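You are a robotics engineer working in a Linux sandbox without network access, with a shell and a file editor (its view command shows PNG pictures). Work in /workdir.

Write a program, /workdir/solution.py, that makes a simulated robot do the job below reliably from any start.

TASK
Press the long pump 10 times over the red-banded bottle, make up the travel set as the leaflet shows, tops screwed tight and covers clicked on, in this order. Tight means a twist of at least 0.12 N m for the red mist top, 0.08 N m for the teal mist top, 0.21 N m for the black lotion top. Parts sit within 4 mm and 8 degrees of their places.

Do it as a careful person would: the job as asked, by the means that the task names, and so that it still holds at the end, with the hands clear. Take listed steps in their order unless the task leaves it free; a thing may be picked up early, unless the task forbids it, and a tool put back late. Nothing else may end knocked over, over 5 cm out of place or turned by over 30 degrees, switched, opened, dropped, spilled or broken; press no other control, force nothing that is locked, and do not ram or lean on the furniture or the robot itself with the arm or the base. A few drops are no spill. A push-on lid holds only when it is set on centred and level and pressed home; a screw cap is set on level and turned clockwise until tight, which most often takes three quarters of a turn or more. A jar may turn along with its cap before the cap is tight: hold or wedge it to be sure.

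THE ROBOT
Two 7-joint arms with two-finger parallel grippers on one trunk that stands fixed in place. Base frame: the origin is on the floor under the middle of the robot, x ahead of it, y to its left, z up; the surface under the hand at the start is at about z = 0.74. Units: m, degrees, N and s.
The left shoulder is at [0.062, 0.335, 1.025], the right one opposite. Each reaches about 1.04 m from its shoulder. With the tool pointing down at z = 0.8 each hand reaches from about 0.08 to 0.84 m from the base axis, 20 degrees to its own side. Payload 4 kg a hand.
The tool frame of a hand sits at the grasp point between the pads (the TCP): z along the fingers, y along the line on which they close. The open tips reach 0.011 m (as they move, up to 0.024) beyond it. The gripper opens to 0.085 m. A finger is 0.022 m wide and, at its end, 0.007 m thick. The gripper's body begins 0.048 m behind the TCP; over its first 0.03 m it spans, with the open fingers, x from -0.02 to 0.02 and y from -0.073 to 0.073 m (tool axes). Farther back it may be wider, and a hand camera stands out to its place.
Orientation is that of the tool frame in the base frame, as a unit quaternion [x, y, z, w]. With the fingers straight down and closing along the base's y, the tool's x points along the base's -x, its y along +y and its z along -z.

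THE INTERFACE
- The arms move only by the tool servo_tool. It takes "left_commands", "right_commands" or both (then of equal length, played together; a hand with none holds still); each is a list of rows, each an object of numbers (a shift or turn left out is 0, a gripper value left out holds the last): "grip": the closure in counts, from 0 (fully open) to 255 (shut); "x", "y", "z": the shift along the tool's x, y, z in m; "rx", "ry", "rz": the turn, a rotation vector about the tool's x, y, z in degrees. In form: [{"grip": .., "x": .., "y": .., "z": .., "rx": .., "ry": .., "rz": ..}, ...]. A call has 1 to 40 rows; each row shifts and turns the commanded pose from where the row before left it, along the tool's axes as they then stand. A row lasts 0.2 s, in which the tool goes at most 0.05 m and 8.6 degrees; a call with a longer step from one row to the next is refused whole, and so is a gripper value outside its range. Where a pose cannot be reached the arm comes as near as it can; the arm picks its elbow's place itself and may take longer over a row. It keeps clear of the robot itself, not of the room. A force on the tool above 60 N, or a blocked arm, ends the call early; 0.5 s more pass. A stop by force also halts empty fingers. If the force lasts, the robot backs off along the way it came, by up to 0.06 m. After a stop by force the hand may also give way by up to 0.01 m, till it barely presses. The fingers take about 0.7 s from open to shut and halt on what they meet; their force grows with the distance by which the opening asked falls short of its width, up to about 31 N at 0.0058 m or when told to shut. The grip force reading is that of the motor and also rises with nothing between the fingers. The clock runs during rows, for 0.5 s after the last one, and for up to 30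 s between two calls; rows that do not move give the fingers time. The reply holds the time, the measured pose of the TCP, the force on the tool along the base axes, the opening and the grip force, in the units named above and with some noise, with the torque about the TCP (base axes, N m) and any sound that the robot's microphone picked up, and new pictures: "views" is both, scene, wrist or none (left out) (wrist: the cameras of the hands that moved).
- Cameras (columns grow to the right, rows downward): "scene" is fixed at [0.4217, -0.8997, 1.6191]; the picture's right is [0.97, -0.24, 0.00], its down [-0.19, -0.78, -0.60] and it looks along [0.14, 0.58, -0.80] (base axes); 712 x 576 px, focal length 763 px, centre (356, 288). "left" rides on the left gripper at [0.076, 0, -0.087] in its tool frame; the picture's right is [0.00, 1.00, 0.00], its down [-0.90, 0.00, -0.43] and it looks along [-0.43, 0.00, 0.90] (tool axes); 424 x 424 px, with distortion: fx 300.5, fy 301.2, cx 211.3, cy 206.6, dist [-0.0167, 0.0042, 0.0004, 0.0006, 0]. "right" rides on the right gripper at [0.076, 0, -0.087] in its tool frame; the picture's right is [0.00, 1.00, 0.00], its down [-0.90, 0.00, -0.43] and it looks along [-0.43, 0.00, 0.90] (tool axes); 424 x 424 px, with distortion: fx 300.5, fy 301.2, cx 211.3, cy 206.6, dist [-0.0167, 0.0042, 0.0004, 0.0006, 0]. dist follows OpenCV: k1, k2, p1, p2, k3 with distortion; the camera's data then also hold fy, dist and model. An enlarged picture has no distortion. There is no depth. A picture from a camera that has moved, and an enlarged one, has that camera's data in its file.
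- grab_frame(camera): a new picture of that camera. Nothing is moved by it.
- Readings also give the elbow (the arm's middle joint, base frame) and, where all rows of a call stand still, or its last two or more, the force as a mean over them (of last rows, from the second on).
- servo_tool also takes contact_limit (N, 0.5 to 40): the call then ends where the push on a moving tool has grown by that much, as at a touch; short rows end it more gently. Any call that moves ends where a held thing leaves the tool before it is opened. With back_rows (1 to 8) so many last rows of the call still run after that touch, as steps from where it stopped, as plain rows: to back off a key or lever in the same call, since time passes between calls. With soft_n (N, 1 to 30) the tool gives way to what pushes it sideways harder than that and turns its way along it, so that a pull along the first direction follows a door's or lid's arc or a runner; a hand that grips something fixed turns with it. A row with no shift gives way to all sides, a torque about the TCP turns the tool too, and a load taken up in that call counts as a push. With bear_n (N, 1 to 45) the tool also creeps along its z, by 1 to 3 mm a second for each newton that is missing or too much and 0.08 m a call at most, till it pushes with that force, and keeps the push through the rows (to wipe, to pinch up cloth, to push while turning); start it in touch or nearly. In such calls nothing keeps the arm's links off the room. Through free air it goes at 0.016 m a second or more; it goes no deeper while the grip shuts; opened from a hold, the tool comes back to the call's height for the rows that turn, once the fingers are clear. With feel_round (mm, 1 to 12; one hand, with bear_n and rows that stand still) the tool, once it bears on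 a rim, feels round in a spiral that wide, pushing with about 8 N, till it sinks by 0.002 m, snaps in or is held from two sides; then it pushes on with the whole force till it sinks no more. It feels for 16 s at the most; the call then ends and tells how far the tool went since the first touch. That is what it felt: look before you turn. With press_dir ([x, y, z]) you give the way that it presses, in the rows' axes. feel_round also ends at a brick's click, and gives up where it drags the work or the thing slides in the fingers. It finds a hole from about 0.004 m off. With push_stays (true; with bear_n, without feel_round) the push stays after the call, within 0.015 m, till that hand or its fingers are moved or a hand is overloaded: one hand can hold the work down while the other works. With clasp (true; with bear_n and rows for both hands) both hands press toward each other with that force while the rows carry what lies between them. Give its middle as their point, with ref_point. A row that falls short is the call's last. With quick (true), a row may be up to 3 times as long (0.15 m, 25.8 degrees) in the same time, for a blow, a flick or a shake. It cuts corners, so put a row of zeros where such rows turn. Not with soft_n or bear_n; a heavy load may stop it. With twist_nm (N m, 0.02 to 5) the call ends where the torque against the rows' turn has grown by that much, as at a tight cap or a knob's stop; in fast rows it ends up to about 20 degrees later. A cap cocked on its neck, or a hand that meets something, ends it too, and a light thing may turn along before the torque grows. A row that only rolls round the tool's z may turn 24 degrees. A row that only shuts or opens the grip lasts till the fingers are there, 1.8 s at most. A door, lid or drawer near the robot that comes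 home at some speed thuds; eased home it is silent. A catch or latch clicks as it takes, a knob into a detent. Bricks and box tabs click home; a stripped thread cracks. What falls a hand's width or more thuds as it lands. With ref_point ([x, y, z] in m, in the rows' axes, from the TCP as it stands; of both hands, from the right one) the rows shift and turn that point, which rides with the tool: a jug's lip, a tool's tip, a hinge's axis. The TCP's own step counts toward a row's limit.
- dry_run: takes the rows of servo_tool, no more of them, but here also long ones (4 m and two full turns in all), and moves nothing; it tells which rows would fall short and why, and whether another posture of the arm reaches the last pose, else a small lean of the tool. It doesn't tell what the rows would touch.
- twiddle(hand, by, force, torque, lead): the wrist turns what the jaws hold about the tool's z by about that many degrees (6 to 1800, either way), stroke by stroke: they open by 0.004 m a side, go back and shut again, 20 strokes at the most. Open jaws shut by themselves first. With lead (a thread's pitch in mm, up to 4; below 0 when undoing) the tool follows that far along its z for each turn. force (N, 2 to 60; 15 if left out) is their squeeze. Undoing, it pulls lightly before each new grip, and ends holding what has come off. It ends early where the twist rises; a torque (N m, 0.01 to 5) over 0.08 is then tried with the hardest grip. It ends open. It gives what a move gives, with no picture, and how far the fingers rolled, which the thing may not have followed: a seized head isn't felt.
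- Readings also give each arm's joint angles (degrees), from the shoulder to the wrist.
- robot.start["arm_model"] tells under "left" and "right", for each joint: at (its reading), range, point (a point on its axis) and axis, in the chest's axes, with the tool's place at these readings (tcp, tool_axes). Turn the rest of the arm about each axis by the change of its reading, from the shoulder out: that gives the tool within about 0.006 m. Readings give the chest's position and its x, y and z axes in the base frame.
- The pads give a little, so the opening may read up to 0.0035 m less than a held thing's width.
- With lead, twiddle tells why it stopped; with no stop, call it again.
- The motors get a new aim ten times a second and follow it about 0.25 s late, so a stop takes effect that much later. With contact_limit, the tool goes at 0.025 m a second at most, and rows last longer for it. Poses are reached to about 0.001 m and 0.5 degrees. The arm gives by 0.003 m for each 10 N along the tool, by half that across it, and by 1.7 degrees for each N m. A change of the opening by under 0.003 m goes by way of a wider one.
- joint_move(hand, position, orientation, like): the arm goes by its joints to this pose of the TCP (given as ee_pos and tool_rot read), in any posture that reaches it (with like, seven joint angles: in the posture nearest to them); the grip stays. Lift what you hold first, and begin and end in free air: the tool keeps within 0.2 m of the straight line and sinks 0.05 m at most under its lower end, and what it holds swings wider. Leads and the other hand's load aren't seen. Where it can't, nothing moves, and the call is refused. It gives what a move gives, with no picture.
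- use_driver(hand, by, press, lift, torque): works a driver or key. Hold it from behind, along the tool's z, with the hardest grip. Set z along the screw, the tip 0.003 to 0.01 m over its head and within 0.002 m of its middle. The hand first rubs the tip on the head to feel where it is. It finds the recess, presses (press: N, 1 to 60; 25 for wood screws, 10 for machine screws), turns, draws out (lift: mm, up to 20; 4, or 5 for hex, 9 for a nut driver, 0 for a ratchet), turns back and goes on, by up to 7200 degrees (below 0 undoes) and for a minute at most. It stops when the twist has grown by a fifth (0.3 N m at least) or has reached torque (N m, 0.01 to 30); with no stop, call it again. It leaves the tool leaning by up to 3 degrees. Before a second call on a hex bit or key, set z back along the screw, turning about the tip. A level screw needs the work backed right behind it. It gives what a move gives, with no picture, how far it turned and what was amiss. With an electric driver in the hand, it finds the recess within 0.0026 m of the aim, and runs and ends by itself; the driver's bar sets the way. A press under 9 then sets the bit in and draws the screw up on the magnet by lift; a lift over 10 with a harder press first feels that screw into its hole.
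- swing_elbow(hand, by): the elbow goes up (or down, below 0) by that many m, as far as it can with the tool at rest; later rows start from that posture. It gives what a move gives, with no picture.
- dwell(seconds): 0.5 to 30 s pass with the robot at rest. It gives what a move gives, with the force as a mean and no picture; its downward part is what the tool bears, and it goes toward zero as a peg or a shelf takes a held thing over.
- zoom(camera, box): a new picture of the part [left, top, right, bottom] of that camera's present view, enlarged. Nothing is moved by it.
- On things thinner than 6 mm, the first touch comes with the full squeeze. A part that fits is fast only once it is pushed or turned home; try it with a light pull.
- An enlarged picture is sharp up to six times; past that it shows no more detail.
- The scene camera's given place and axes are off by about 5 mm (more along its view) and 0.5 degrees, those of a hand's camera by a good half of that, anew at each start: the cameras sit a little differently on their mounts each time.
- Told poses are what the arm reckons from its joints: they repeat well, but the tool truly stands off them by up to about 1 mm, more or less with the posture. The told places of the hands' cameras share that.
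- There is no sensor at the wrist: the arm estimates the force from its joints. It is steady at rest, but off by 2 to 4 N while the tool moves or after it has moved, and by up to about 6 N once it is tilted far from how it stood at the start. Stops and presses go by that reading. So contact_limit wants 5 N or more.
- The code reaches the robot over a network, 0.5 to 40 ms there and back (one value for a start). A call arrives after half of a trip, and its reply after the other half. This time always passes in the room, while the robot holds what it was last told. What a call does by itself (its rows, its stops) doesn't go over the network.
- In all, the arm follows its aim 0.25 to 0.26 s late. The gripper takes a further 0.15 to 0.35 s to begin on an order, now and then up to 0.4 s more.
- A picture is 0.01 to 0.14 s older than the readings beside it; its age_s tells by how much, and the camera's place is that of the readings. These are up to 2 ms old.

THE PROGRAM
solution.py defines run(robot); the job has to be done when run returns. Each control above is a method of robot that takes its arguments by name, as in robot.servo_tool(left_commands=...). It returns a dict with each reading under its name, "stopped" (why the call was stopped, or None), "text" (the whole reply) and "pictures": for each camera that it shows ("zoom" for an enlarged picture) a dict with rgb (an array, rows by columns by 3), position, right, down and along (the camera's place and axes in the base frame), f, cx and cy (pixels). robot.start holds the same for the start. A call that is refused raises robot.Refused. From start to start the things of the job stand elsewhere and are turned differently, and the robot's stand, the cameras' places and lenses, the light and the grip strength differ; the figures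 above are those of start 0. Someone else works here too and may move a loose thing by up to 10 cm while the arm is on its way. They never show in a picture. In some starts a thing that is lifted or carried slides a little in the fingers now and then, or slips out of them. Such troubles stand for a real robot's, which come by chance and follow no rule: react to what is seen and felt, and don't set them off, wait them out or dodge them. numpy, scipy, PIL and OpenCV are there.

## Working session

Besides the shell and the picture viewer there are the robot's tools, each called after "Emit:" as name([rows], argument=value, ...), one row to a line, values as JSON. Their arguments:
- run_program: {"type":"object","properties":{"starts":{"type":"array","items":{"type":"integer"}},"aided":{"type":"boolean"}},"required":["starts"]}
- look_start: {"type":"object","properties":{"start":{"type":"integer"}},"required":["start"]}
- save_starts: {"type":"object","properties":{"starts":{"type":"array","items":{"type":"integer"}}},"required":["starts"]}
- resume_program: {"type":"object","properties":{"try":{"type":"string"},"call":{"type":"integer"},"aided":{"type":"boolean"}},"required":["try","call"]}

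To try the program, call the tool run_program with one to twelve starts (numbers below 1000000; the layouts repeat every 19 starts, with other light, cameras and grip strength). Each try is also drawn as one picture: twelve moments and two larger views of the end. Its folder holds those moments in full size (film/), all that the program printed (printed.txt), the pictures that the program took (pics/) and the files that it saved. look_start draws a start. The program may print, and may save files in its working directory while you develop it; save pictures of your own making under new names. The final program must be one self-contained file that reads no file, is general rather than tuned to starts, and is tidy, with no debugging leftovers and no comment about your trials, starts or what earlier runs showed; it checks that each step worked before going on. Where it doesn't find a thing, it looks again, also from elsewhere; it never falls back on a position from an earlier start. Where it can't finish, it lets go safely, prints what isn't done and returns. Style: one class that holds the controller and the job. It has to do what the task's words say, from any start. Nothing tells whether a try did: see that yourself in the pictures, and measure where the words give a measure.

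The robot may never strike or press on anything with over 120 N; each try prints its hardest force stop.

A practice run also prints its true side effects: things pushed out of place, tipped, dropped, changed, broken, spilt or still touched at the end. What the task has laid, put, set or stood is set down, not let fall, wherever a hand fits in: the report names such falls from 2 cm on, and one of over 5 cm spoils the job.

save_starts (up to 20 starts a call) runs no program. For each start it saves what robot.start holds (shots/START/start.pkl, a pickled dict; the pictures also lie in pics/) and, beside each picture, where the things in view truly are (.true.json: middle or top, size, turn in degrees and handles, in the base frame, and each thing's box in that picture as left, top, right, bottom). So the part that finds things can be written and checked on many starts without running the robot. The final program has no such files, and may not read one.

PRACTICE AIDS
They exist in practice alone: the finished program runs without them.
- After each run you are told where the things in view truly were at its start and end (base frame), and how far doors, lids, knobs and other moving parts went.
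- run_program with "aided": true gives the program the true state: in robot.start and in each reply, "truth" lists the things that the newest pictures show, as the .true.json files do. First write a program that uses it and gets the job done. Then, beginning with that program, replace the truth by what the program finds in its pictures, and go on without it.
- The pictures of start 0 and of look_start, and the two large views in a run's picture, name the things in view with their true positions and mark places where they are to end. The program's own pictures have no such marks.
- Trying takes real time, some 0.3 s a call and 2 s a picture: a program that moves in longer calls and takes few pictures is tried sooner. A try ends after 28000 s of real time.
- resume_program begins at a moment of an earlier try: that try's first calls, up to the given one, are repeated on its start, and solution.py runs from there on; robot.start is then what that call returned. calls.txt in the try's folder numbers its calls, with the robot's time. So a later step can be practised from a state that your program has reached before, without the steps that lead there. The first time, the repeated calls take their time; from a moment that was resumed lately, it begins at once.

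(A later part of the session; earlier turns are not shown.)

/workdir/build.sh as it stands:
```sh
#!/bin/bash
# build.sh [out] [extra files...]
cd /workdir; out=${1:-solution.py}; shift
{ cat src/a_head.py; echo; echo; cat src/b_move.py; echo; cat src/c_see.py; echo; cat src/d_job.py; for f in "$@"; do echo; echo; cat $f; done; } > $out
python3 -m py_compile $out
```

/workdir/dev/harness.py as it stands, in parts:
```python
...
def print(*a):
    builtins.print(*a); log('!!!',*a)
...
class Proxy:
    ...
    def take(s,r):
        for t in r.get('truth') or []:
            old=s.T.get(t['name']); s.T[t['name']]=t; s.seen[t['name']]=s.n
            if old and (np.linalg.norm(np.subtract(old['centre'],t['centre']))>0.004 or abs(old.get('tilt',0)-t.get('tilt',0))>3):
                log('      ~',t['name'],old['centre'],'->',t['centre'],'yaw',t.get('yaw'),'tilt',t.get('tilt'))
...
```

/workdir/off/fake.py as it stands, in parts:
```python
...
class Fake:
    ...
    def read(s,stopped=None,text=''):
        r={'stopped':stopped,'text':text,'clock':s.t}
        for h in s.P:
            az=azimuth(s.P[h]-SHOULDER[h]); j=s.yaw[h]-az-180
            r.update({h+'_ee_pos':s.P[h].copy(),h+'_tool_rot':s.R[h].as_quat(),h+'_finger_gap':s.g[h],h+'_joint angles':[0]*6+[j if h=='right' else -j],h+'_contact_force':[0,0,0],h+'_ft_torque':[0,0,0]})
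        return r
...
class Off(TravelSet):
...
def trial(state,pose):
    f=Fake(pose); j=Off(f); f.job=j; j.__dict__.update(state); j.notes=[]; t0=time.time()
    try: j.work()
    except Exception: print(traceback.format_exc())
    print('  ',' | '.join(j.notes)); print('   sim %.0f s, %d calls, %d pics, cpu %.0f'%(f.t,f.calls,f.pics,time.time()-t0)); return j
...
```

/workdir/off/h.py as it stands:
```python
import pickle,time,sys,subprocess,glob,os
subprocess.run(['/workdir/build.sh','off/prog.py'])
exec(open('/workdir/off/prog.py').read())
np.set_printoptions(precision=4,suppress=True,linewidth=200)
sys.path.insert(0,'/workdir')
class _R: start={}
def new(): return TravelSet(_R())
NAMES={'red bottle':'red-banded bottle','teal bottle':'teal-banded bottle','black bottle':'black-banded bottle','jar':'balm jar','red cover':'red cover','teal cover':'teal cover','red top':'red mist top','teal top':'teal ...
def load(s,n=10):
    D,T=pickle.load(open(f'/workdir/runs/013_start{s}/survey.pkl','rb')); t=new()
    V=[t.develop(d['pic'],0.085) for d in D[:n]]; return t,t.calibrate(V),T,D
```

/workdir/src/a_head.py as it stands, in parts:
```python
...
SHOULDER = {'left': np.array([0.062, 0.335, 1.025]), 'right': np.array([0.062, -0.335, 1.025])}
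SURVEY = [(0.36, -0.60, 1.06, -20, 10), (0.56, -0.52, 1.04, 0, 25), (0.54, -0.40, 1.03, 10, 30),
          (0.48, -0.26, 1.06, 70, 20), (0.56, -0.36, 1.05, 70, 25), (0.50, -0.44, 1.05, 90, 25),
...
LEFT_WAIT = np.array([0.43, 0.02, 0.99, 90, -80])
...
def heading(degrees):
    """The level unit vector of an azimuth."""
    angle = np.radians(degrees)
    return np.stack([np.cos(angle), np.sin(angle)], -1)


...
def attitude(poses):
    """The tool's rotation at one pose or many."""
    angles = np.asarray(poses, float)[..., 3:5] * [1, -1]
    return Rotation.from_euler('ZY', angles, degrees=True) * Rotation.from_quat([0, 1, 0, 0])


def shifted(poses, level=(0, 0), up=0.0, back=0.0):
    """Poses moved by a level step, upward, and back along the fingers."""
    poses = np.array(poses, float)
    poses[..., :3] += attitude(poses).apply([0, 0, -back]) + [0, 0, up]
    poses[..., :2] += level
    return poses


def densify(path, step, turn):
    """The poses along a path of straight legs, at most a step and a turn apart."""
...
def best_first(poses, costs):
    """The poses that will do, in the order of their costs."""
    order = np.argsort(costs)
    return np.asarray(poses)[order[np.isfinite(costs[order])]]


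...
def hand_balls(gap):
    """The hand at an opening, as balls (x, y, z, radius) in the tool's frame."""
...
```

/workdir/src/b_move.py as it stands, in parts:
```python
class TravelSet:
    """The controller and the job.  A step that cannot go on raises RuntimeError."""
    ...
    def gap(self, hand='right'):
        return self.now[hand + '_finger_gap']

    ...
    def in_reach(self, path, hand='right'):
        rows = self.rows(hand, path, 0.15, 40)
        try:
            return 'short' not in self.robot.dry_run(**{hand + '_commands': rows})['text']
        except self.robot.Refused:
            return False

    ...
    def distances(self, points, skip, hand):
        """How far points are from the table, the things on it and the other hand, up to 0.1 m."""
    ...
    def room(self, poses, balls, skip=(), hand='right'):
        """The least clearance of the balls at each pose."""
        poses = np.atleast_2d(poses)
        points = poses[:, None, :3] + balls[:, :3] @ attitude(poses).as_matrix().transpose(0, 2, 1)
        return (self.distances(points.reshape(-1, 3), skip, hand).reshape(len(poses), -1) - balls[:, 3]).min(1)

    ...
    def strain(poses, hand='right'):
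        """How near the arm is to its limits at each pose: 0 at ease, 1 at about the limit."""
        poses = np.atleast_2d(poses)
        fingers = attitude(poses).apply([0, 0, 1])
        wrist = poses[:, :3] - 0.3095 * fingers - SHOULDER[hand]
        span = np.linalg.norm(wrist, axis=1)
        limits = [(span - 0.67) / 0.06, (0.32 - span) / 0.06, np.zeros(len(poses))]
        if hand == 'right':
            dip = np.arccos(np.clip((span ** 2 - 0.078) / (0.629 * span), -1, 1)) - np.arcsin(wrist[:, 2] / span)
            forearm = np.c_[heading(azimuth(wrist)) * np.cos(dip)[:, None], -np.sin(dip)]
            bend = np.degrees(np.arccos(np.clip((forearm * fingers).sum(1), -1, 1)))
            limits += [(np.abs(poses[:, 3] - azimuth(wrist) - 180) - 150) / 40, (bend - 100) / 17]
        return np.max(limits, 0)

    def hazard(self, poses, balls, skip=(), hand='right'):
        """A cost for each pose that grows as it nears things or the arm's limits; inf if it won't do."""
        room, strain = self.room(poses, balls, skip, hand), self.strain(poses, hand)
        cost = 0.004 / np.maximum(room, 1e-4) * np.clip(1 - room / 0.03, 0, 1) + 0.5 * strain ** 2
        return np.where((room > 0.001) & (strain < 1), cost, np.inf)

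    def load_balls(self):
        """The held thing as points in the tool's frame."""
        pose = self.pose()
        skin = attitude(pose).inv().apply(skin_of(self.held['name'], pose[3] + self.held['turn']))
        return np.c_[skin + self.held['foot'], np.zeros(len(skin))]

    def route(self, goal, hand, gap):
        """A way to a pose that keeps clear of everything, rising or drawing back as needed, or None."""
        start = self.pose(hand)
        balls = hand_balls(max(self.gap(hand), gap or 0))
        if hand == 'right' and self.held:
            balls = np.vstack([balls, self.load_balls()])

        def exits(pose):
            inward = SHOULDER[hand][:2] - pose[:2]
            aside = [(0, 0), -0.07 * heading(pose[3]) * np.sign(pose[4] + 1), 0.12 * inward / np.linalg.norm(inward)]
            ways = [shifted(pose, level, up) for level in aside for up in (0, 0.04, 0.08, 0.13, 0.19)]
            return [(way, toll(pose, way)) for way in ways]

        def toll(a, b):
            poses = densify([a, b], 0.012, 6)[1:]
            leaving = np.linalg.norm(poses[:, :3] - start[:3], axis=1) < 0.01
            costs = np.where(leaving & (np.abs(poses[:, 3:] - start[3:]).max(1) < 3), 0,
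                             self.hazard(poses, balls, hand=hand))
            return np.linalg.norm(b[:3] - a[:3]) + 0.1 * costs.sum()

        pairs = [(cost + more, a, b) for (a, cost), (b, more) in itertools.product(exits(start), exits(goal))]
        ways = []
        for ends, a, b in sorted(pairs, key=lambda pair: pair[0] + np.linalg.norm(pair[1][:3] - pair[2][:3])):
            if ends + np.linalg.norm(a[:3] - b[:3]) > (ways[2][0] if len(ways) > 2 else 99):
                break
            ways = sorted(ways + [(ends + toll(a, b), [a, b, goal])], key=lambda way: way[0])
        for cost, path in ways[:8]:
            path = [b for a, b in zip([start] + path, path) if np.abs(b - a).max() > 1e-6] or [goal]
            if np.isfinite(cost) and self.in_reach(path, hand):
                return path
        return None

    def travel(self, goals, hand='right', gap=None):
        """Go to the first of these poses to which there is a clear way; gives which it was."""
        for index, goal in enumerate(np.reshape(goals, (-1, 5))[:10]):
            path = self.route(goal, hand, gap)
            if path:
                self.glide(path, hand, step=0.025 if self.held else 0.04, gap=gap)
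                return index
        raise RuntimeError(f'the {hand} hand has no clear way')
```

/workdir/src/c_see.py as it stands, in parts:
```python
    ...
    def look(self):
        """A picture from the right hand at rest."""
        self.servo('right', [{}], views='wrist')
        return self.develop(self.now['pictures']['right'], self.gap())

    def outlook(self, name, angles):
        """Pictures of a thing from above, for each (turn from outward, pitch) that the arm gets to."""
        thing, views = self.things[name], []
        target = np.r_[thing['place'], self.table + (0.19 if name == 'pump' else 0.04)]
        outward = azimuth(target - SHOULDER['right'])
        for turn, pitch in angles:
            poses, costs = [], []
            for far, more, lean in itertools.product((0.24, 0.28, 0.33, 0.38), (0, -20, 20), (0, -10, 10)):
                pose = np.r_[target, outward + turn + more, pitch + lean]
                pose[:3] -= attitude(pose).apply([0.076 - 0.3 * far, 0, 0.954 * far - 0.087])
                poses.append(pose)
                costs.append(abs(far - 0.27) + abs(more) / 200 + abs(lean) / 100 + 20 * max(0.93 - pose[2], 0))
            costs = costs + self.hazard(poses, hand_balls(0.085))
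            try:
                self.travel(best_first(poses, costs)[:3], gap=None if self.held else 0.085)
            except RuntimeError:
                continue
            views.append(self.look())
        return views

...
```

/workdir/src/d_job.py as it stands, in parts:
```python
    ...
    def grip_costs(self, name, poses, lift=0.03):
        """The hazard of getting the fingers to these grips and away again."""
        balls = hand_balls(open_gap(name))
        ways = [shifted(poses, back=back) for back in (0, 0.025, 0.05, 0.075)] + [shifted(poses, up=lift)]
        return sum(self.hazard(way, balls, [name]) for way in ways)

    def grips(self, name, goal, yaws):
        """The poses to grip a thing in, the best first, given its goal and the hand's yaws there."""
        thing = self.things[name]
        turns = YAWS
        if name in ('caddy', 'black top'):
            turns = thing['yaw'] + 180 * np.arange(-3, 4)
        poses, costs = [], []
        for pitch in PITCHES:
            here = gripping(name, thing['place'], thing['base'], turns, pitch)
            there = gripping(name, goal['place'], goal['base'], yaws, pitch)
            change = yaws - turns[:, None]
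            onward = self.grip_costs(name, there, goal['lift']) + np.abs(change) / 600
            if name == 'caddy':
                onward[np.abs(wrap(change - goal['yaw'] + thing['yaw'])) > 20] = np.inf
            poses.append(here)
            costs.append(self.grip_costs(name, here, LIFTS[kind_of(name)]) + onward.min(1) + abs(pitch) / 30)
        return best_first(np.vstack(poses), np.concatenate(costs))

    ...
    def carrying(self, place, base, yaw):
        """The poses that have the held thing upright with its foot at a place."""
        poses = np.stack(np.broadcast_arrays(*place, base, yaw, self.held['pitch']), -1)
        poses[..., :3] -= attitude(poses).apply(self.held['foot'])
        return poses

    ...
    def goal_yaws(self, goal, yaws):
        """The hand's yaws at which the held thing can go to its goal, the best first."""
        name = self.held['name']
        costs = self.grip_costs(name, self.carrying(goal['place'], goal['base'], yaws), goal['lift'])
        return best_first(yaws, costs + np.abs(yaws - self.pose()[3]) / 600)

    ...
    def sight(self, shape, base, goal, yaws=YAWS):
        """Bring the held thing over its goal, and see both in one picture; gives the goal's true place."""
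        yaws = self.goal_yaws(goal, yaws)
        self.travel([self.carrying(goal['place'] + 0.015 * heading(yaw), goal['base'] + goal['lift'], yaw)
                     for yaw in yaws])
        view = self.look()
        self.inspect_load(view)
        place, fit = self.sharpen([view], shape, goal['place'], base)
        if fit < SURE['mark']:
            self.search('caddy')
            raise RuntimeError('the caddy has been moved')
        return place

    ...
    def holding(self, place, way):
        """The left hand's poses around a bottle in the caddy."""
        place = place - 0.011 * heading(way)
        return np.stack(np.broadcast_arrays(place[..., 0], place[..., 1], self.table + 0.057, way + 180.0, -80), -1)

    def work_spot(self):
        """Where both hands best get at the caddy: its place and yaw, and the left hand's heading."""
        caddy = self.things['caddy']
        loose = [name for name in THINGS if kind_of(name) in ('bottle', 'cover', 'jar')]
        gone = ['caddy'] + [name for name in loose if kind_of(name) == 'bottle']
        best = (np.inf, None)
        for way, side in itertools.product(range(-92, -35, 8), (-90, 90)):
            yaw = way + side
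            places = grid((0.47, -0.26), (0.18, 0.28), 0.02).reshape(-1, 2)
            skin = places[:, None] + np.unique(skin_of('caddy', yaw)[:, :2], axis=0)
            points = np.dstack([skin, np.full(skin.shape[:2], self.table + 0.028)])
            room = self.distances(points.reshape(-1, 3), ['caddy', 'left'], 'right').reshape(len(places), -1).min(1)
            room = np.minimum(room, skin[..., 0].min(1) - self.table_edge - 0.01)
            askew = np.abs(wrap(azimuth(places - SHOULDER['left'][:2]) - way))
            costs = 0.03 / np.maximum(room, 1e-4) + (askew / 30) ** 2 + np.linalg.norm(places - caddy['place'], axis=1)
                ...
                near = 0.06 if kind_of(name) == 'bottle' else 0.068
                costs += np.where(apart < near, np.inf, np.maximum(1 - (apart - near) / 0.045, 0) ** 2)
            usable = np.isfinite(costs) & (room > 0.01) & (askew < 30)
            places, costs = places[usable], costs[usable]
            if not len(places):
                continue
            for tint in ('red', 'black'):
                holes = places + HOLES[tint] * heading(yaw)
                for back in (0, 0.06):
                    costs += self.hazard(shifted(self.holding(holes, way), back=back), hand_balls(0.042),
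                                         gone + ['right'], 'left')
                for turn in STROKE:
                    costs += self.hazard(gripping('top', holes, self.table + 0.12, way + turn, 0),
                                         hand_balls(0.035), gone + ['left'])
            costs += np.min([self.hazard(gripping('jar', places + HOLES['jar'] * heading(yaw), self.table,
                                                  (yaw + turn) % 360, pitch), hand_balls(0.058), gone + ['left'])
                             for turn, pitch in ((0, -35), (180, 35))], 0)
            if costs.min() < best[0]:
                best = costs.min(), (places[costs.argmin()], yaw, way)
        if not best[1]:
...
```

```bash
cd /workdir && python3 - <<'E'
m=open('src/b_move.py').read()
m=m.replace('''"""The least clearance of the balls at each pose."""''','''"""The clearance of each ball at each pose."""''')
m=m.replace("return (self.distances(points.reshape(-1, 3), skip, hand).reshape(len(poses), -1) - balls[:, 3]).min(1)","return self.distances(points.reshape(-1, 3), skip, hand).reshape(len(poses), -1) - balls[:, 3]")
m=m.replace("""        cost = 0.004 / np.maximum(room, 1e-4) * np.clip(1 - room / 0.03, 0, 1) + 0.5 * strain ** 2
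        return np.where((room > 0.001) & (strain < 1), cost, np.inf)""","""        nearness = np.clip(1 - room / 0.03, 0, 1) / np.maximum(room, 1e-4) * (0.001 + 0.12 * balls[:, 3]).clip(0, 0.004)
        return np.where((room.min(1) > 0.001) & (strain < 1), nearness.sum(1) + 0.5 * strain ** 2, np.inf)""")
open('src/b_move.py','w').write(m)
E
cd off && cat > dbg.py <<'E'
from fake import *
def why(s,poses,balls,skip=(),hand='right'):
    poses=np.atleast_2d(poses); r=s.room(poses,balls,skip,hand); i,b=np.unravel_index(r.argmin(),r.shape)
    P=poses[i,:3]+attitude(poses[i]).apply(balls[b,:3]); allof=list(s.things)+['left','right']
    d={n:s.distances(P[None],[m for m in allof if m!=n],hand)[0] for n in allof+['clutter/table']}
    n=min(d,key=lambda k:d[k]+(k!='clutter/table')*1e-9)
    return 'room %.1f pose %d %s ball %s vs %s strain %.2f'%(r.min()*1000,i,poses[i].round(3),balls[b].round(3),n,s.strain(poses,hand).max())
g0=Off.glide
def glide(s,path,hand='right',**k):
    balls=hand_balls(s.gap(hand))
    if 'gap' in k:
        if s.held and hand=='right': balls=np.vstack([balls,s.load_balls()])
        P=densify([s.pose(hand),*path],0.005,2)
        if s.room(P,balls,hand=hand).min()<0.005: print('    tight:',s.title,len(P),why(s,P,balls,hand=hand))
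    TravelSet.glide(s,path,hand,**k)
Off.glide=glide
def route(s,goal,hand,gap):
    r=TravelSet.route(s,goal,hand,gap)
    if r is None:
        balls=hand_balls(max(s.gap(hand),gap or 0))
        if s.held and hand=='right': balls=np.vstack([balls,s.load_balls()])
        print('    no route:',s.title,'FROM',why(s,s.pose(hand),balls,hand=hand),'\n        TO',why(s,goal,balls,hand=hand))
    return r
Off.route=route
if __name__=='__main__':
    for s in sys.argv[1:]:
        state,T,pose,q=pickle.load(open(glob.glob(f'/workdir/runs/*_start{s}/after.pkl')[-1],'rb')); print(s); trial(state,pose)
E
timeout 550 python3 dbg.py 10 11 12 13 14 15 16 17 18 2>&1 | cut -c1-250
```

```text
10
    no route: filling the red bottle FROM room 15.0 pose 0 [ 0.748 -0.371  0.828 30.    40.   ] ball [0.053 0.008 0.05  0.   ] vs clutter/table strain 0.00 
        TO room 4.1 pose 0 [  0.709  -0.541   0.828 310.     40.   ] ball [-0.05   0.    -0.105  0.022] vs pump strain 0.00
    no route: filling the red bottle FROM room 15.0 pose 0 [ 0.748 -0.371  0.828 30.    40.   ] ball [0.053 0.008 0.05  0.   ] vs clutter/table strain 0.00 
        TO room 4.1 pose 0 [  0.71   -0.54    0.828 300.     40.   ] ball [-0.05   0.    -0.105  0.022] vs pump strain 0.00
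    no route: filling the red bottle FROM room 15.0 pose 0 [ 0.748 -0.371  0.828 30.    40.   ] ball [0.053 0.008 0.05  0.   ] vs clutter/table strain 0.00 
        TO room 4.1 pose 0 [  0.708  -0.542   0.828 320.     40.   ] ball [-0.05   0.    -0.105  0.022] vs pump strain 0.00
    no route: filling the red bottle FROM room 15.0 pose 0 [ 0.748 -0.371  0.828 30.    40.   ] ball [0.053 0.008 0.05  0.   ] vs clutter/table strain 0.00 
        TO room 3.9 pose 0 [  0.708  -0.542   0.828 330.     40.   ] ball [-0.008 -0.019  0.02   0.004] vs pump strain 0.32
    no route: filling the red bottle FROM room 15.0 pose 0 [ 0.748 -0.371  0.828 30.    40.   ] ball [0.053 0.008 0.05  0.   ] vs clutter/table strain 0.00 
        TO room 4.1 pose 0 [  0.711  -0.54    0.828 290.     40.   ] ball [-0.05   0.    -0.105  0.022] vs pump strain 0.00
filling the red bottle: the right hand has no clear way
    tight: filling the red bottle 127 room 1.2 pose 126 [  0.709  -0.541   0.828 310.     40.   ] ball [ 0.057 -0.001  0.064  0.   ] vs clutter/table strain 0.17
    tight: placing the caddy 65 room -3.5 pose 14 [  0.721  -0.542   0.969 153.783 -21.719] ball [-0.008  0.004  0.021  0.004] vs pump strain 0.00
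The travel set is made up.
   rb y30 p40 | rb y175 p-22>310 | spot [ 0.43 -0.28] 30 way -60 | cc y96 p-10>210 | rb y310 p50>290 | tb y210 p0>210 | bb y210 p0>210 | rt y260 p-10>104 | tt y230 p-10>74 | bt y186 p-10>210 | rc y210 p0>210 | tc y150 p0>170 | jj y210 p10>210
   sim 553 s, 304 calls, 31 pics, cpu 13
11
    tight: the black bottle 82 room 1.6 pose 81 [  0.454  -0.358   0.895 210.    -10.   ] ball [-0.027  0.     0.069  0.   ] vs teal bottle strain 0.21
    tight: the jar 55 room 1.0 pose 54 [  0.502  -0.33    0.875 210.     10.   ] ball [-0.014 -0.004  0.055  0.   ] vs black bottle strain 0.00
The travel set is made up.
   rb y280 p50>280 | spot [ 0.45 -0.36] 30 way -60 | cc y160 p-0>30 | rb y280 p50>280 | tb y30 p0>30 | bb y180 p-10>210 | rt y250 p-10>103 | tt y230 p-10>83 | bt y177 p-10>210 | rc y210 p0>210 | tc y200 p0>200 | jj y250 p10>210
   sim 553 s, 300 calls, 29 pics, cpu 6
12
    tight: filling the red bottle 103 room 4.1 pose 102 [  0.672  -0.527   0.827 300.     40.   ] ball [-0.05   0.    -0.105  0.022] vs pump strain 0.00
    tight: the red bottle 77 room 4.1 pose 0 [  0.672  -0.527   0.827 300.     40.   ] ball [-0.05   0.    -0.105  0.022] vs pump strain 0.00
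    tight: the teal bottle 64 room 1.7 pose 63 [  0.392  -0.555   0.893 200.     10.   ] ball [-0.004 -0.     0.074  0.   ] vs red bottle strain 0.00
    tight: the jar 49 room 3.7 pose 47 [  0.49   -0.515   0.873 200.     10.   ] ball [-0.02  -0.007  0.013  0.   ] vs black top strain 0.00
The travel set is made up.
   rb y300 p40>300 | spot [ 0.43 -0.54] 22 way -68 | cc y183 p-0>22 | rb y300 p40>230 | tb y240 p10>200 | bb y20 p0>20 | rt y260 p-10>107 | tt y220 p10>67 | bt y175 p10>202 | rc y230 p0>230 | tc y200 p0>200 | jj y200 p10>200
   sim 556 s, 300 calls, 29 pics, cpu 6
13
    tight: placing the caddy 80 room -2.6 pose 18 [  0.579  -0.589   0.968 158.851 -10.645] ball [0.008 0.004 0.021 0.004] vs pump strain 0.00
    tight: the teal bottle 67 room 2.4 pose 66 [  0.331  -0.455   0.892 200.      0.   ] ball [-0.015 -0.003  0.071  0.   ] vs red bottle strain 0.00
    tight: the black bottle 56 room 3.8 pose 55 [  0.375  -0.437   0.892 200.      0.   ] ball [-0.015 -0.005  0.071  0.   ] vs teal bottle strain 0.00
    tight: the jar 50 room 3.7 pose 48 [  0.431  -0.415   0.873 200.     10.   ] ball [-0.02  -0.007  0.013  0.   ] vs black top strain 0.00
The travel set is made up.
   rb y30 p50>-10 | spot [ 0.37 -0.44] 22 way -68 | cc y132 p0>202 | rb y-10 p50>50 | tb y190 p0>200 | bb y200 p0>200 | rt y280 p10>111 | tt y230 p10>61 | bt y191 p-10>202 | rc y220 p-0>220 | tc y210 p0>210 | jj y200 p10>200
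   sim 546 s, 300 calls, 29 pics, cpu 6
14
    tight: filling the red bottle 82 room 4.1 pose 81 [  0.662  -0.627   0.828 300.     40.   ] ball [-0.05   0.    -0.105  0.022] vs pump strain 0.00
    tight: the red bottle 114 room 4.1 pose 0 [  0.662  -0.627   0.828 300.     40.   ] ball [-0.05   0.    -0.105  0.022] vs pump strain 0.00
    tight: the black bottle 103 room 3.3 pose 102 [  0.395  -0.237   0.893 210.      0.   ] ball [-0.015 -0.005  0.071  0.   ] vs teal bottle strain 0.00
The travel set is made up.
   rb y290 p40>300 | spot [ 0.39 -0.24] 30 way -60 | cc y279 p-0>210 | rb y300 p40>290 | tb y210 p0>210 | bb y260 p0>210 | rt y270 p10>120 | tt y240 p10>90 | bt y180 p-10>210 | rc y210 p0>210 | tc y200 p0>200 | jj y210 p10>210
   sim 540 s, 300 calls, 29 pics, cpu 6
15
    tight: the teal bottle 104 room 1.7 pose 103 [  0.384  -0.153   0.891 230.      0.   ] ball [-0.015  0.003  0.071  0.   ] vs red bottle strain 0.00
    tight: the black bottle 84 room 1.7 pose 83 [  0.413  -0.115   0.891 230.      0.   ] ball [-0.015  0.003  0.071  0.   ] vs teal bottle strain 0.00
    no route: the red top FROM room 40.0 pose 0 [  0.43   0.02   0.99  90.   -80.  ] ball [ 0.    0.   -0.31  0.06] vs clutter/table strain 0.00 
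        TO room 12.7 pose 0 [  0.317  -0.145   0.806 144.    -80.   ] ball [-0.05   0.    -0.105  0.022] vs clutter/table strain 0.00
the red top: the left hand has no clear way
    no route: the red top FROM room 40.0 pose 0 [  0.43   0.02   0.99  90.   -80.  ] ball [ 0.    0.   -0.31  0.06] vs clutter/table strain 0.00 
        TO room 12.7 pose 0 [  0.317  -0.145   0.806 144.    -80.   ] ball [-0.05   0.    -0.105  0.022] vs clutter/table strain 0.00
the red top: the left hand has no clear way
    no route: the red top FROM room 40.0 pose 0 [  0.43   0.02   0.99  90.   -80.  ] ball [ 0.    0.   -0.31  0.06] vs clutter/table strain 0.00 
        TO room 12.7 pose 0 [  0.317  -0.145   0.806 144.    -80.   ] ball [-0.05   0.    -0.105  0.022] vs clutter/table strain 0.00
the red top: the left hand has no clear way
    no route: the red top FROM room 40.0 pose 0 [  0.43   0.02   0.99  90.   -80.  ] ball [ 0.    0.   -0.31  0.06] vs clutter/table strain 0.00 
        TO room 12.7 pose 0 [  0.317  -0.145   0.806 144.    -80.   ] ball [-0.05   0.    -0.105  0.022] vs clutter/table strain 0.00
the red top: the left hand has no clear way
Not done: the red top, the teal top, the black top, taking the left hand away, the red cover, the teal cover, the jar
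   rb y310 p50>310 | spot [ 0.41 -0.12] 54 way -36 | cc y192 p0>54 | rb y310 p50>310 | tb y230 p0>230 | bb y230 p0>230 | rt y280 p-10 | rt y254 p-10 | rt y254 p-10 | rt y254 p-10
   sim 190 s, 108 calls, 19 pics, cpu 6
16
    tight: placing the caddy 70 room -3.5 pose 16 [  0.633  -0.472   0.967 148.612 -11.522] ball [ 0.008 -0.004  0.021  0.004] vs pump strain 0.00
    tight: the teal bottle 58 room 3.3 pose 57 [  0.434  -0.401   0.892 210.      0.   ] ball [-0.015  0.005  0.071  0.   ] vs red bottle strain 0.00
    tight: the black bottle 57 room 2.0 pose 56 [  0.475  -0.377   0.892 210.      0.   ] ball [-0.015 -0.003  0.071  0.   ] vs teal bottle strain 0.00
    tight: the jar 43 room 3.0 pose 42 [  0.522  -0.35    0.874 210.     10.   ] ball [-0.013 -0.007  0.055  0.   ] vs black bottle strain 0.00
The travel set is made up.
   rb y300 p50>300 | spot [ 0.47 -0.38] 30 way -60 | cc y45 p0>210 | rb y300 p50>280 | tb y220 p0>210 | bb y190 p0>210 | rt y270 p-10>119 | tt y230 p-10>79 | bt y181 p-10>210 | rc y210 p-0>210 | tc y200 p0>200 | jj y260 p10>210
   sim 540 s, 300 calls, 29 pics, cpu 8
17
    no route: filling the red bottle FROM room 15.0 pose 0 [ 0.609 -0.567  0.826 70.    50.   ] ball [0.054 0.015 0.046 0.   ] vs clutter/table strain 0.00 
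        TO room 9.0 pose 0 [  0.734  -0.499   0.826 280.     50.   ] ball [-0.008 -0.019  0.02   0.004] vs pump strain 0.00
    no route: filling the red bottle FROM room 15.0 pose 0 [ 0.609 -0.567  0.826 70.    50.   ] ball [0.054 0.015 0.046 0.   ] vs clutter/table strain 0.00 
        TO room 8.6 pose 0 [  0.735  -0.498   0.826 270.     50.   ] ball [-0.008  0.019  0.02   0.004] vs pump strain 0.11
    no route: filling the red bottle FROM room 15.0 pose 0 [ 0.609 -0.567  0.826 70.    50.   ] ball [0.054 0.015 0.046 0.   ] vs clutter/table strain 0.00 
        TO room 5.3 pose 0 [  0.733  -0.499   0.826 290.     50.   ] ball [-0.008 -0.019  0.02   0.004] vs pump strain 0.00
    no route: filling the red bottle FROM room 15.0 pose 0 [ 0.609 -0.567  0.826 70.    50.   ] ball [0.054 0.015 0.046 0.   ] vs clutter/table strain 0.00 
        TO room 2.1 pose 0 [  0.732  -0.499   0.826 300.     50.   ] ball [-0.008 -0.019  0.02   0.004] vs pump strain 0.00
filling the red bottle: the right hand has no clear way
    tight: filling the red bottle 116 room 0.1 pose 115 [  0.734  -0.499   0.826 280.     50.   ] ball [ 0.065 -0.001  0.056  0.   ] vs clutter/table strain 0.27
    tight: the teal bottle 61 room 1.8 pose 60 [ 0.562 -0.315  0.894 40.    10.   ] ball [-0.004 -0.003  0.074  0.   ] vs red bottle strain 0.00
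    tight: the black bottle 49 room 3.8 pose 48 [ 0.525 -0.343  0.892 40.     0.   ] ball [-0.015  0.005  0.071  0.   ] vs teal bottle strain 0.00
    tight: the jar 70 room 3.7 pose 68 [ 0.478 -0.38   0.873 40.    10.   ] ball [-0.02   0.007  0.013  0.   ] vs black top strain 0.00
The travel set is made up.
   rb y70 p50 | rb y176 p-22>280 | spot [ 0.53 -0.34] -142 way -52 | cc y248 p0>218 | rb y280 p50>280 | tb y70 p10>40 | bb y40 p0>40 | rt y270 p-10>127 | tt y240 p-10>97 | bt y181 p-10>218 | rc y210 p0>210 | tc y210 p0>210 | jj y40 p10>40
   sim 532 s, 297 calls, 31 pics, cpu 12
18
    tight: the jar 51 room 0.7 pose 50 [  0.566  -0.39    0.874 220.     20.   ] ball [-0.006 -0.004  0.058  0.   ] vs black bottle strain 0.00
The travel set is made up.
   rb y310 p50>320 | spot [ 0.51 -0.42] 30 way -60 | cc y269 p0>210 | rb y320 p50>290 | tb y30 p0>30 | bb y30 p-0>30 | rt y270 p-10>121 | tt y230 p10>81 | bt y179 p-10>210 | rc y210 p-0>210 | tc y160 p0>170 | jj y250 p20>220
   sim 545 s, 300 calls, 29 pics, cpu 8
```

```bash
cd /workdir && python3 - <<'E'
m=open('src/b_move.py').read()
old=m[m.index("    def route(self"):m.index("    def travel(self")]
new='''    def route(self, goal, hand, gap):
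        """A way to a pose that keeps clear of everything, rising or drawing back as needed, or None."""
        start = self.pose(hand)
        balls = hand_balls(self.gap(hand))
        if gap is not None:
            balls = np.unique(np.vstack([balls, hand_balls(gap)]), axis=0)
        if hand == 'right' and self.held:
            balls = np.vstack([balls, self.load_balls()])

        def toll(path):
            poses = densify(path, 0.012, 5)[1:]
            leaving = (np.abs(poses - start) < [0.007, 0.007, 0.007, 3, 3]).all(1)
            costs = np.where(leaving, 0, self.hazard(poses, balls, hand=hand))
            return np.linalg.norm(np.diff(path, axis=0)[:, :3], axis=1).sum() + 0.1 * costs.sum()

        def exits(pose):
            inward = SHOULDER[hand][:2] - pose[:2]
            inward *= 0.12 / np.linalg.norm(inward)
            rear = -0.09 * heading(pose[3]) * np.sign(pose[4] + 1)
            ways = [way for up in (0, 0.04, 0.08, 0.13, 0.19) for way in (
                [shifted(pose, up=up)], [shifted(pose, inward, up)],
                [shifted(pose, rear, min(up, 0.02)), shifted(pose, rear, up)])]
            return [(toll([pose, *way]), way) for way in ways]

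        pairs = [(cost + more, out, back[::-1]) for (cost, out), (more, back) in itertools.product(exits(start), exits(goal))]
        bounds = [ends + np.linalg.norm(out[-1][:3] - back[0][:3]) for ends, out, back in pairs]
        ways = []
        for index in np.argsort(bounds):
            if bounds[index] > (ways[2][0] if len(ways) > 2 else 99):
                break
            ends, out, back = pairs[index]
            ways = sorted(ways + [(ends + toll([out[-1], back[0]]), [*out, *back, goal])], key=lambda way: way[0])
        for cost, path in ways[:8]:
            path = [b for a, b in zip([start] + path, path) if np.abs(b - a).max() > 1e-6] or [goal]
            if np.isfinite(cost) and self.in_reach(path, hand):
                return path
        return None

'''
m=m.replace(old,new)
m=m.replace("        limits = [(span - 0.67) / 0.06, (0.32 - span) / 0.06, np.zeros(len(poses))]","        limits = [(span - (0.67 if hand == 'right' else 0.61)) / 0.06, (0.32 - span) / 0.06, np.zeros(len(poses))]")
open('src/b_move.py','w').write(m)

c=open('src/c_see.py').read()
c=c.replace("""        for turn, pitch in angles:
            poses, costs = [], []
""","""        for turn, pitch in angles:
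            if self.held:
                pitch = np.clip(pitch, self.held['pitch'] - 20, self.held['pitch'] + 20)
            poses, costs = [], []
""")
c=c.replace("pose[:3] -= attitude(pose).apply([0.076 - 0.3 * far, 0, 0.954 * far - 0.087])","pose[:3] -= attitude(pose).apply(CAMERA + far * np.array([-0.3, 0, 0.954]))")
open('src/c_see.py','w').write(c)

j=open('src/d_job.py').read()
old=j[j.index("        yaws = self.goal_yaws(goal, yaws)\n        self.travel([self.carrying"):j.index("        view = self.look()\n        self.inspect_load")]
new='''        mark = np.r_[goal['place'], base + shape[:, 1].mean()]
        load, poses, costs = self.load_balls(), [], []
        for rank, yaw in enumerate(self.goal_yaws(goal, yaws)[:3]):
            for ahead, aside in itertools.product((0.015, 0, -0.03, -0.06), (0, -0.025, 0.025, -0.045, 0.045)):
                place = goal['place'] + ahead * heading(yaw) + aside * heading(yaw + 90)
                poses.append(self.carrying(place, goal['base'] + goal['lift'], yaw))
                ray = attitude(poses[-1]).inv().apply(mark - poses[-1][:3]) - CAMERA
                ray /= np.linalg.norm(ray)
                clear = np.linalg.norm(np.cross(load[:, :3] - CAMERA, ray), axis=1).min()
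                costs.append(10 * rank + (np.arccos(ray @ CAMERA_AXIS) / 0.35) ** 4
                             + 3 * max(1 - clear / 0.014, 0) + 20 * np.hypot(ahead, aside))
        self.travel(best_first(poses, costs + self.hazard(poses, np.vstack([hand_balls(self.gap()), load]))))
'''
j=j.replace(old,new)
j=j.replace("onward = self.grip_costs(name, there, goal['lift']) + np.abs(change) / 600","onward = self.grip_costs(name, there, goal['lift']) + np.abs(change) * (1 + abs(pitch) / 10) / 600")
j=j.replace("""                for back in (0, 0.06):
                    costs += self.hazard(shifted(self.holding(holes, way), back=back), hand_balls(0.042),
                                         gone + ['right'], 'left')
""","""                hold = self.holding(holes, way)
                for poses in (hold, shifted(hold, back=0.06), 0.6 * shifted(hold, back=0.06) + 0.4 * LEFT_WAIT):
                    costs += self.hazard(poses, hand_balls(0.042), gone + ['right'], 'left')
""")
j=j.replace("range(-92, -35, 8)","range(-92, -43, 8)")
open('src/d_job.py','w').write(j)
h=open('src/a_head.py').read()
h=h.replace("SURVEY = [","CAMERA, CAMERA_AXIS = np.array([0.076, 0, -0.087]), np.array([-0.429, 0, 0.903])    # in the tool's frame\nSURVEY = [")
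open('src/a_head.py','w').write(h)
E
cd off; (timeout 550 python3 dbg.py 10 11 12 13 14 > /tmp/o1 2>&1 &) ; sleep 2; timeout 550 python3 dbg.py 15 16 17 18 > /tmp/o2 2>&1; sleep 15; cat /tmp/o1 /tmp/o2 | cut -c1-250
```

```text
10
    tight: filling the red bottle 100 room 4.1 pose 99 [  0.709  -0.541   0.828 310.     40.   ] ball [-0.05   0.    -0.105  0.022] vs pump strain 0.45
The travel set is made up.
   rb y280 p40>310 | spot [ 0.43 -0.3 ] 30 way -60 | cc y96 p-10>210 | rb y310 p50>290 | tb y210 p-0>210 | bb y210 p0>210 | rt y260 p-10>104 | tt y230 p-10>74 | bt y186 p-10>210 | rc y210 p0>210 | tc y150 p0>170 | jj y210 p10>210
   sim 546 s, 300 calls, 29 pics, cpu 8
11
The travel set is made up.
   rb y280 p50>280 | spot [ 0.45 -0.36] 30 way -60 | cc y160 p-0>30 | rb y280 p50>280 | tb y30 p0>30 | bb y190 p-10>210 | rt y250 p-10>103 | tt y230 p-10>83 | bt y177 p-10>210 | rc y210 p0>210 | tc y200 p0>200 | jj y240 p10>210
   sim 552 s, 300 calls, 29 pics, cpu 8
12
    tight: filling the red bottle 103 room 4.1 pose 102 [  0.672  -0.527   0.827 300.     40.   ] ball [-0.05   0.    -0.105  0.022] vs pump strain 0.00
    tight: the red bottle 54 room 4.1 pose 0 [  0.672  -0.527   0.827 300.     40.   ] ball [-0.05   0.    -0.105  0.022] vs pump strain 0.00
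The travel set is made up.
   rb y300 p40>300 | spot [ 0.41 -0.52] 22 way -68 | cc y3 p-10>202 | rb y300 p40>220 | tb y240 p10>200 | bb y20 p0>20 | rt y260 p-10>107 | tt y220 p10>67 | bt y175 p0>202 | rc y50 p0>50 | tc y200 p0>200 | jj y200 p10>200
   sim 561 s, 299 calls, 29 pics, cpu 8
13
    tight: filling the red bottle 41 room 4.9 pose 40 [  0.585  -0.599   0.826 320.     50.   ] ball [-0.008  0.019  0.02   0.004] vs pump strain 0.69
The travel set is made up.
   rb y310 p50>320 | spot [ 0.37 -0.44] 22 way -68 | cc y132 p-0>202 | rb y-10 p50>50 | tb y190 p0>200 | bb y200 p0>200 | rt y280 p0>111 | tt y230 p10>61 | bt y191 p-10>202 | rc y220 p-0>220 | tc y210 p0>210 | jj y200 p10>200
   sim 547 s, 299 calls, 29 pics, cpu 8
14
    tight: filling the red bottle 98 room 4.1 pose 97 [  0.662  -0.627   0.828 300.     40.   ] ball [-0.05   0.    -0.105  0.022] vs pump strain 0.13
    tight: the red bottle 142 room 4.1 pose 0 [  0.662  -0.627   0.828 300.     40.   ] ball [-0.05   0.    -0.105  0.022] vs pump strain 0.09
The travel set is made up.
   rb y300 p40>300 | spot [ 0.39 -0.24] 22 way -68 | cc y279 p-0>202 | rb y300 p40>290 | tb y200 p0>200 | bb y260 p0>200 | rt y270 p10>112 | tt y230 p10>72 | bt y180 p0>202 | rc y190 p0>190 | tc y200 p0>200 | jj y200 p10>200
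   sim 545 s, 299 calls, 29 pics, cpu 9
15
    tight: taking the left hand away 61 room 1.9 pose 59 [  0.43    0.025   0.99   90.    -80.   ] ball [ 0.008 -0.024  0.019  0.004] vs right strain 0.00
    tight: the red cover 67 room 2.8 pose 0 [  0.45   -0.055   0.921 194.      0.   ] ball [ 0.005 -0.06  -0.072  0.008] vs left strain 0.00
The travel set is made up.
   rb y310 p50>310 | spot [ 0.43 -0.06] 14 way -76 | cc y192 p0>374 | rb y310 p50>310 | tb y190 p-0>190 | bb y190 p0>190 | rt y280 p-10>96 | tt y220 p10>36 | bt y198 p-10>194 | rc y180 p-0>180 | tc y60 p10>60 | jj y200 p10>200
   sim 552 s, 300 calls, 29 pics, cpu 8
16
The travel set is made up.
   rb y300 p50>300 | spot [ 0.47 -0.38] 30 way -60 | cc y45 p0>210 | rb y300 p50>280 | tb y220 p0>210 | bb y190 p0>210 | rt y270 p-10>119 | tt y230 p-10>79 | bt y181 p0>210 | rc y210 p0>210 | tc y200 p0>200 | jj y260 p10>210
   sim 542 s, 300 calls, 29 pics, cpu 8
17
    tight: filling the red bottle 54 room 4.1 pose 53 [  0.734  -0.5     0.828 280.     40.   ] ball [-0.05   0.    -0.105  0.022] vs pump strain 0.00
The travel set is made up.
   rb y300 p40>280 | spot [ 0.53 -0.34] -142 way -52 | cc y248 p0>218 | rb y280 p50>280 | tb y70 p10>40 | bb y220 p-0>220 | rt y260 p-10>117 | tt y240 p-10>97 | bt y181 p-10>218 | rc y210 p0>210 | tc y210 p0>210 | jj y40 p10>40
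   sim 523 s, 293 calls, 29 pics, cpu 9
18
The travel set is made up.
   rb y320 p50>320 | spot [ 0.51 -0.42] 30 way -60 | cc y269 p0>210 | rb y310 p50>290 | tb y30 p-0>30 | bb y30 p0>30 | rt y260 p-10>111 | tt y230 p10>81 | bt y179 p0>210 | rc y210 p0>210 | tc y160 p0>170 | jj y250 p20>220
   sim 543 s, 300 calls, 29 pics, cpu 9
```

```bash
cd /workdir && sed -i "s/            if old and (np.linalg/            if old and 'arcade' not in t['name'] and (np.linalg/" dev/harness.py && ./build.sh solution.py dev/harness.py
```

```text
(no output)
```

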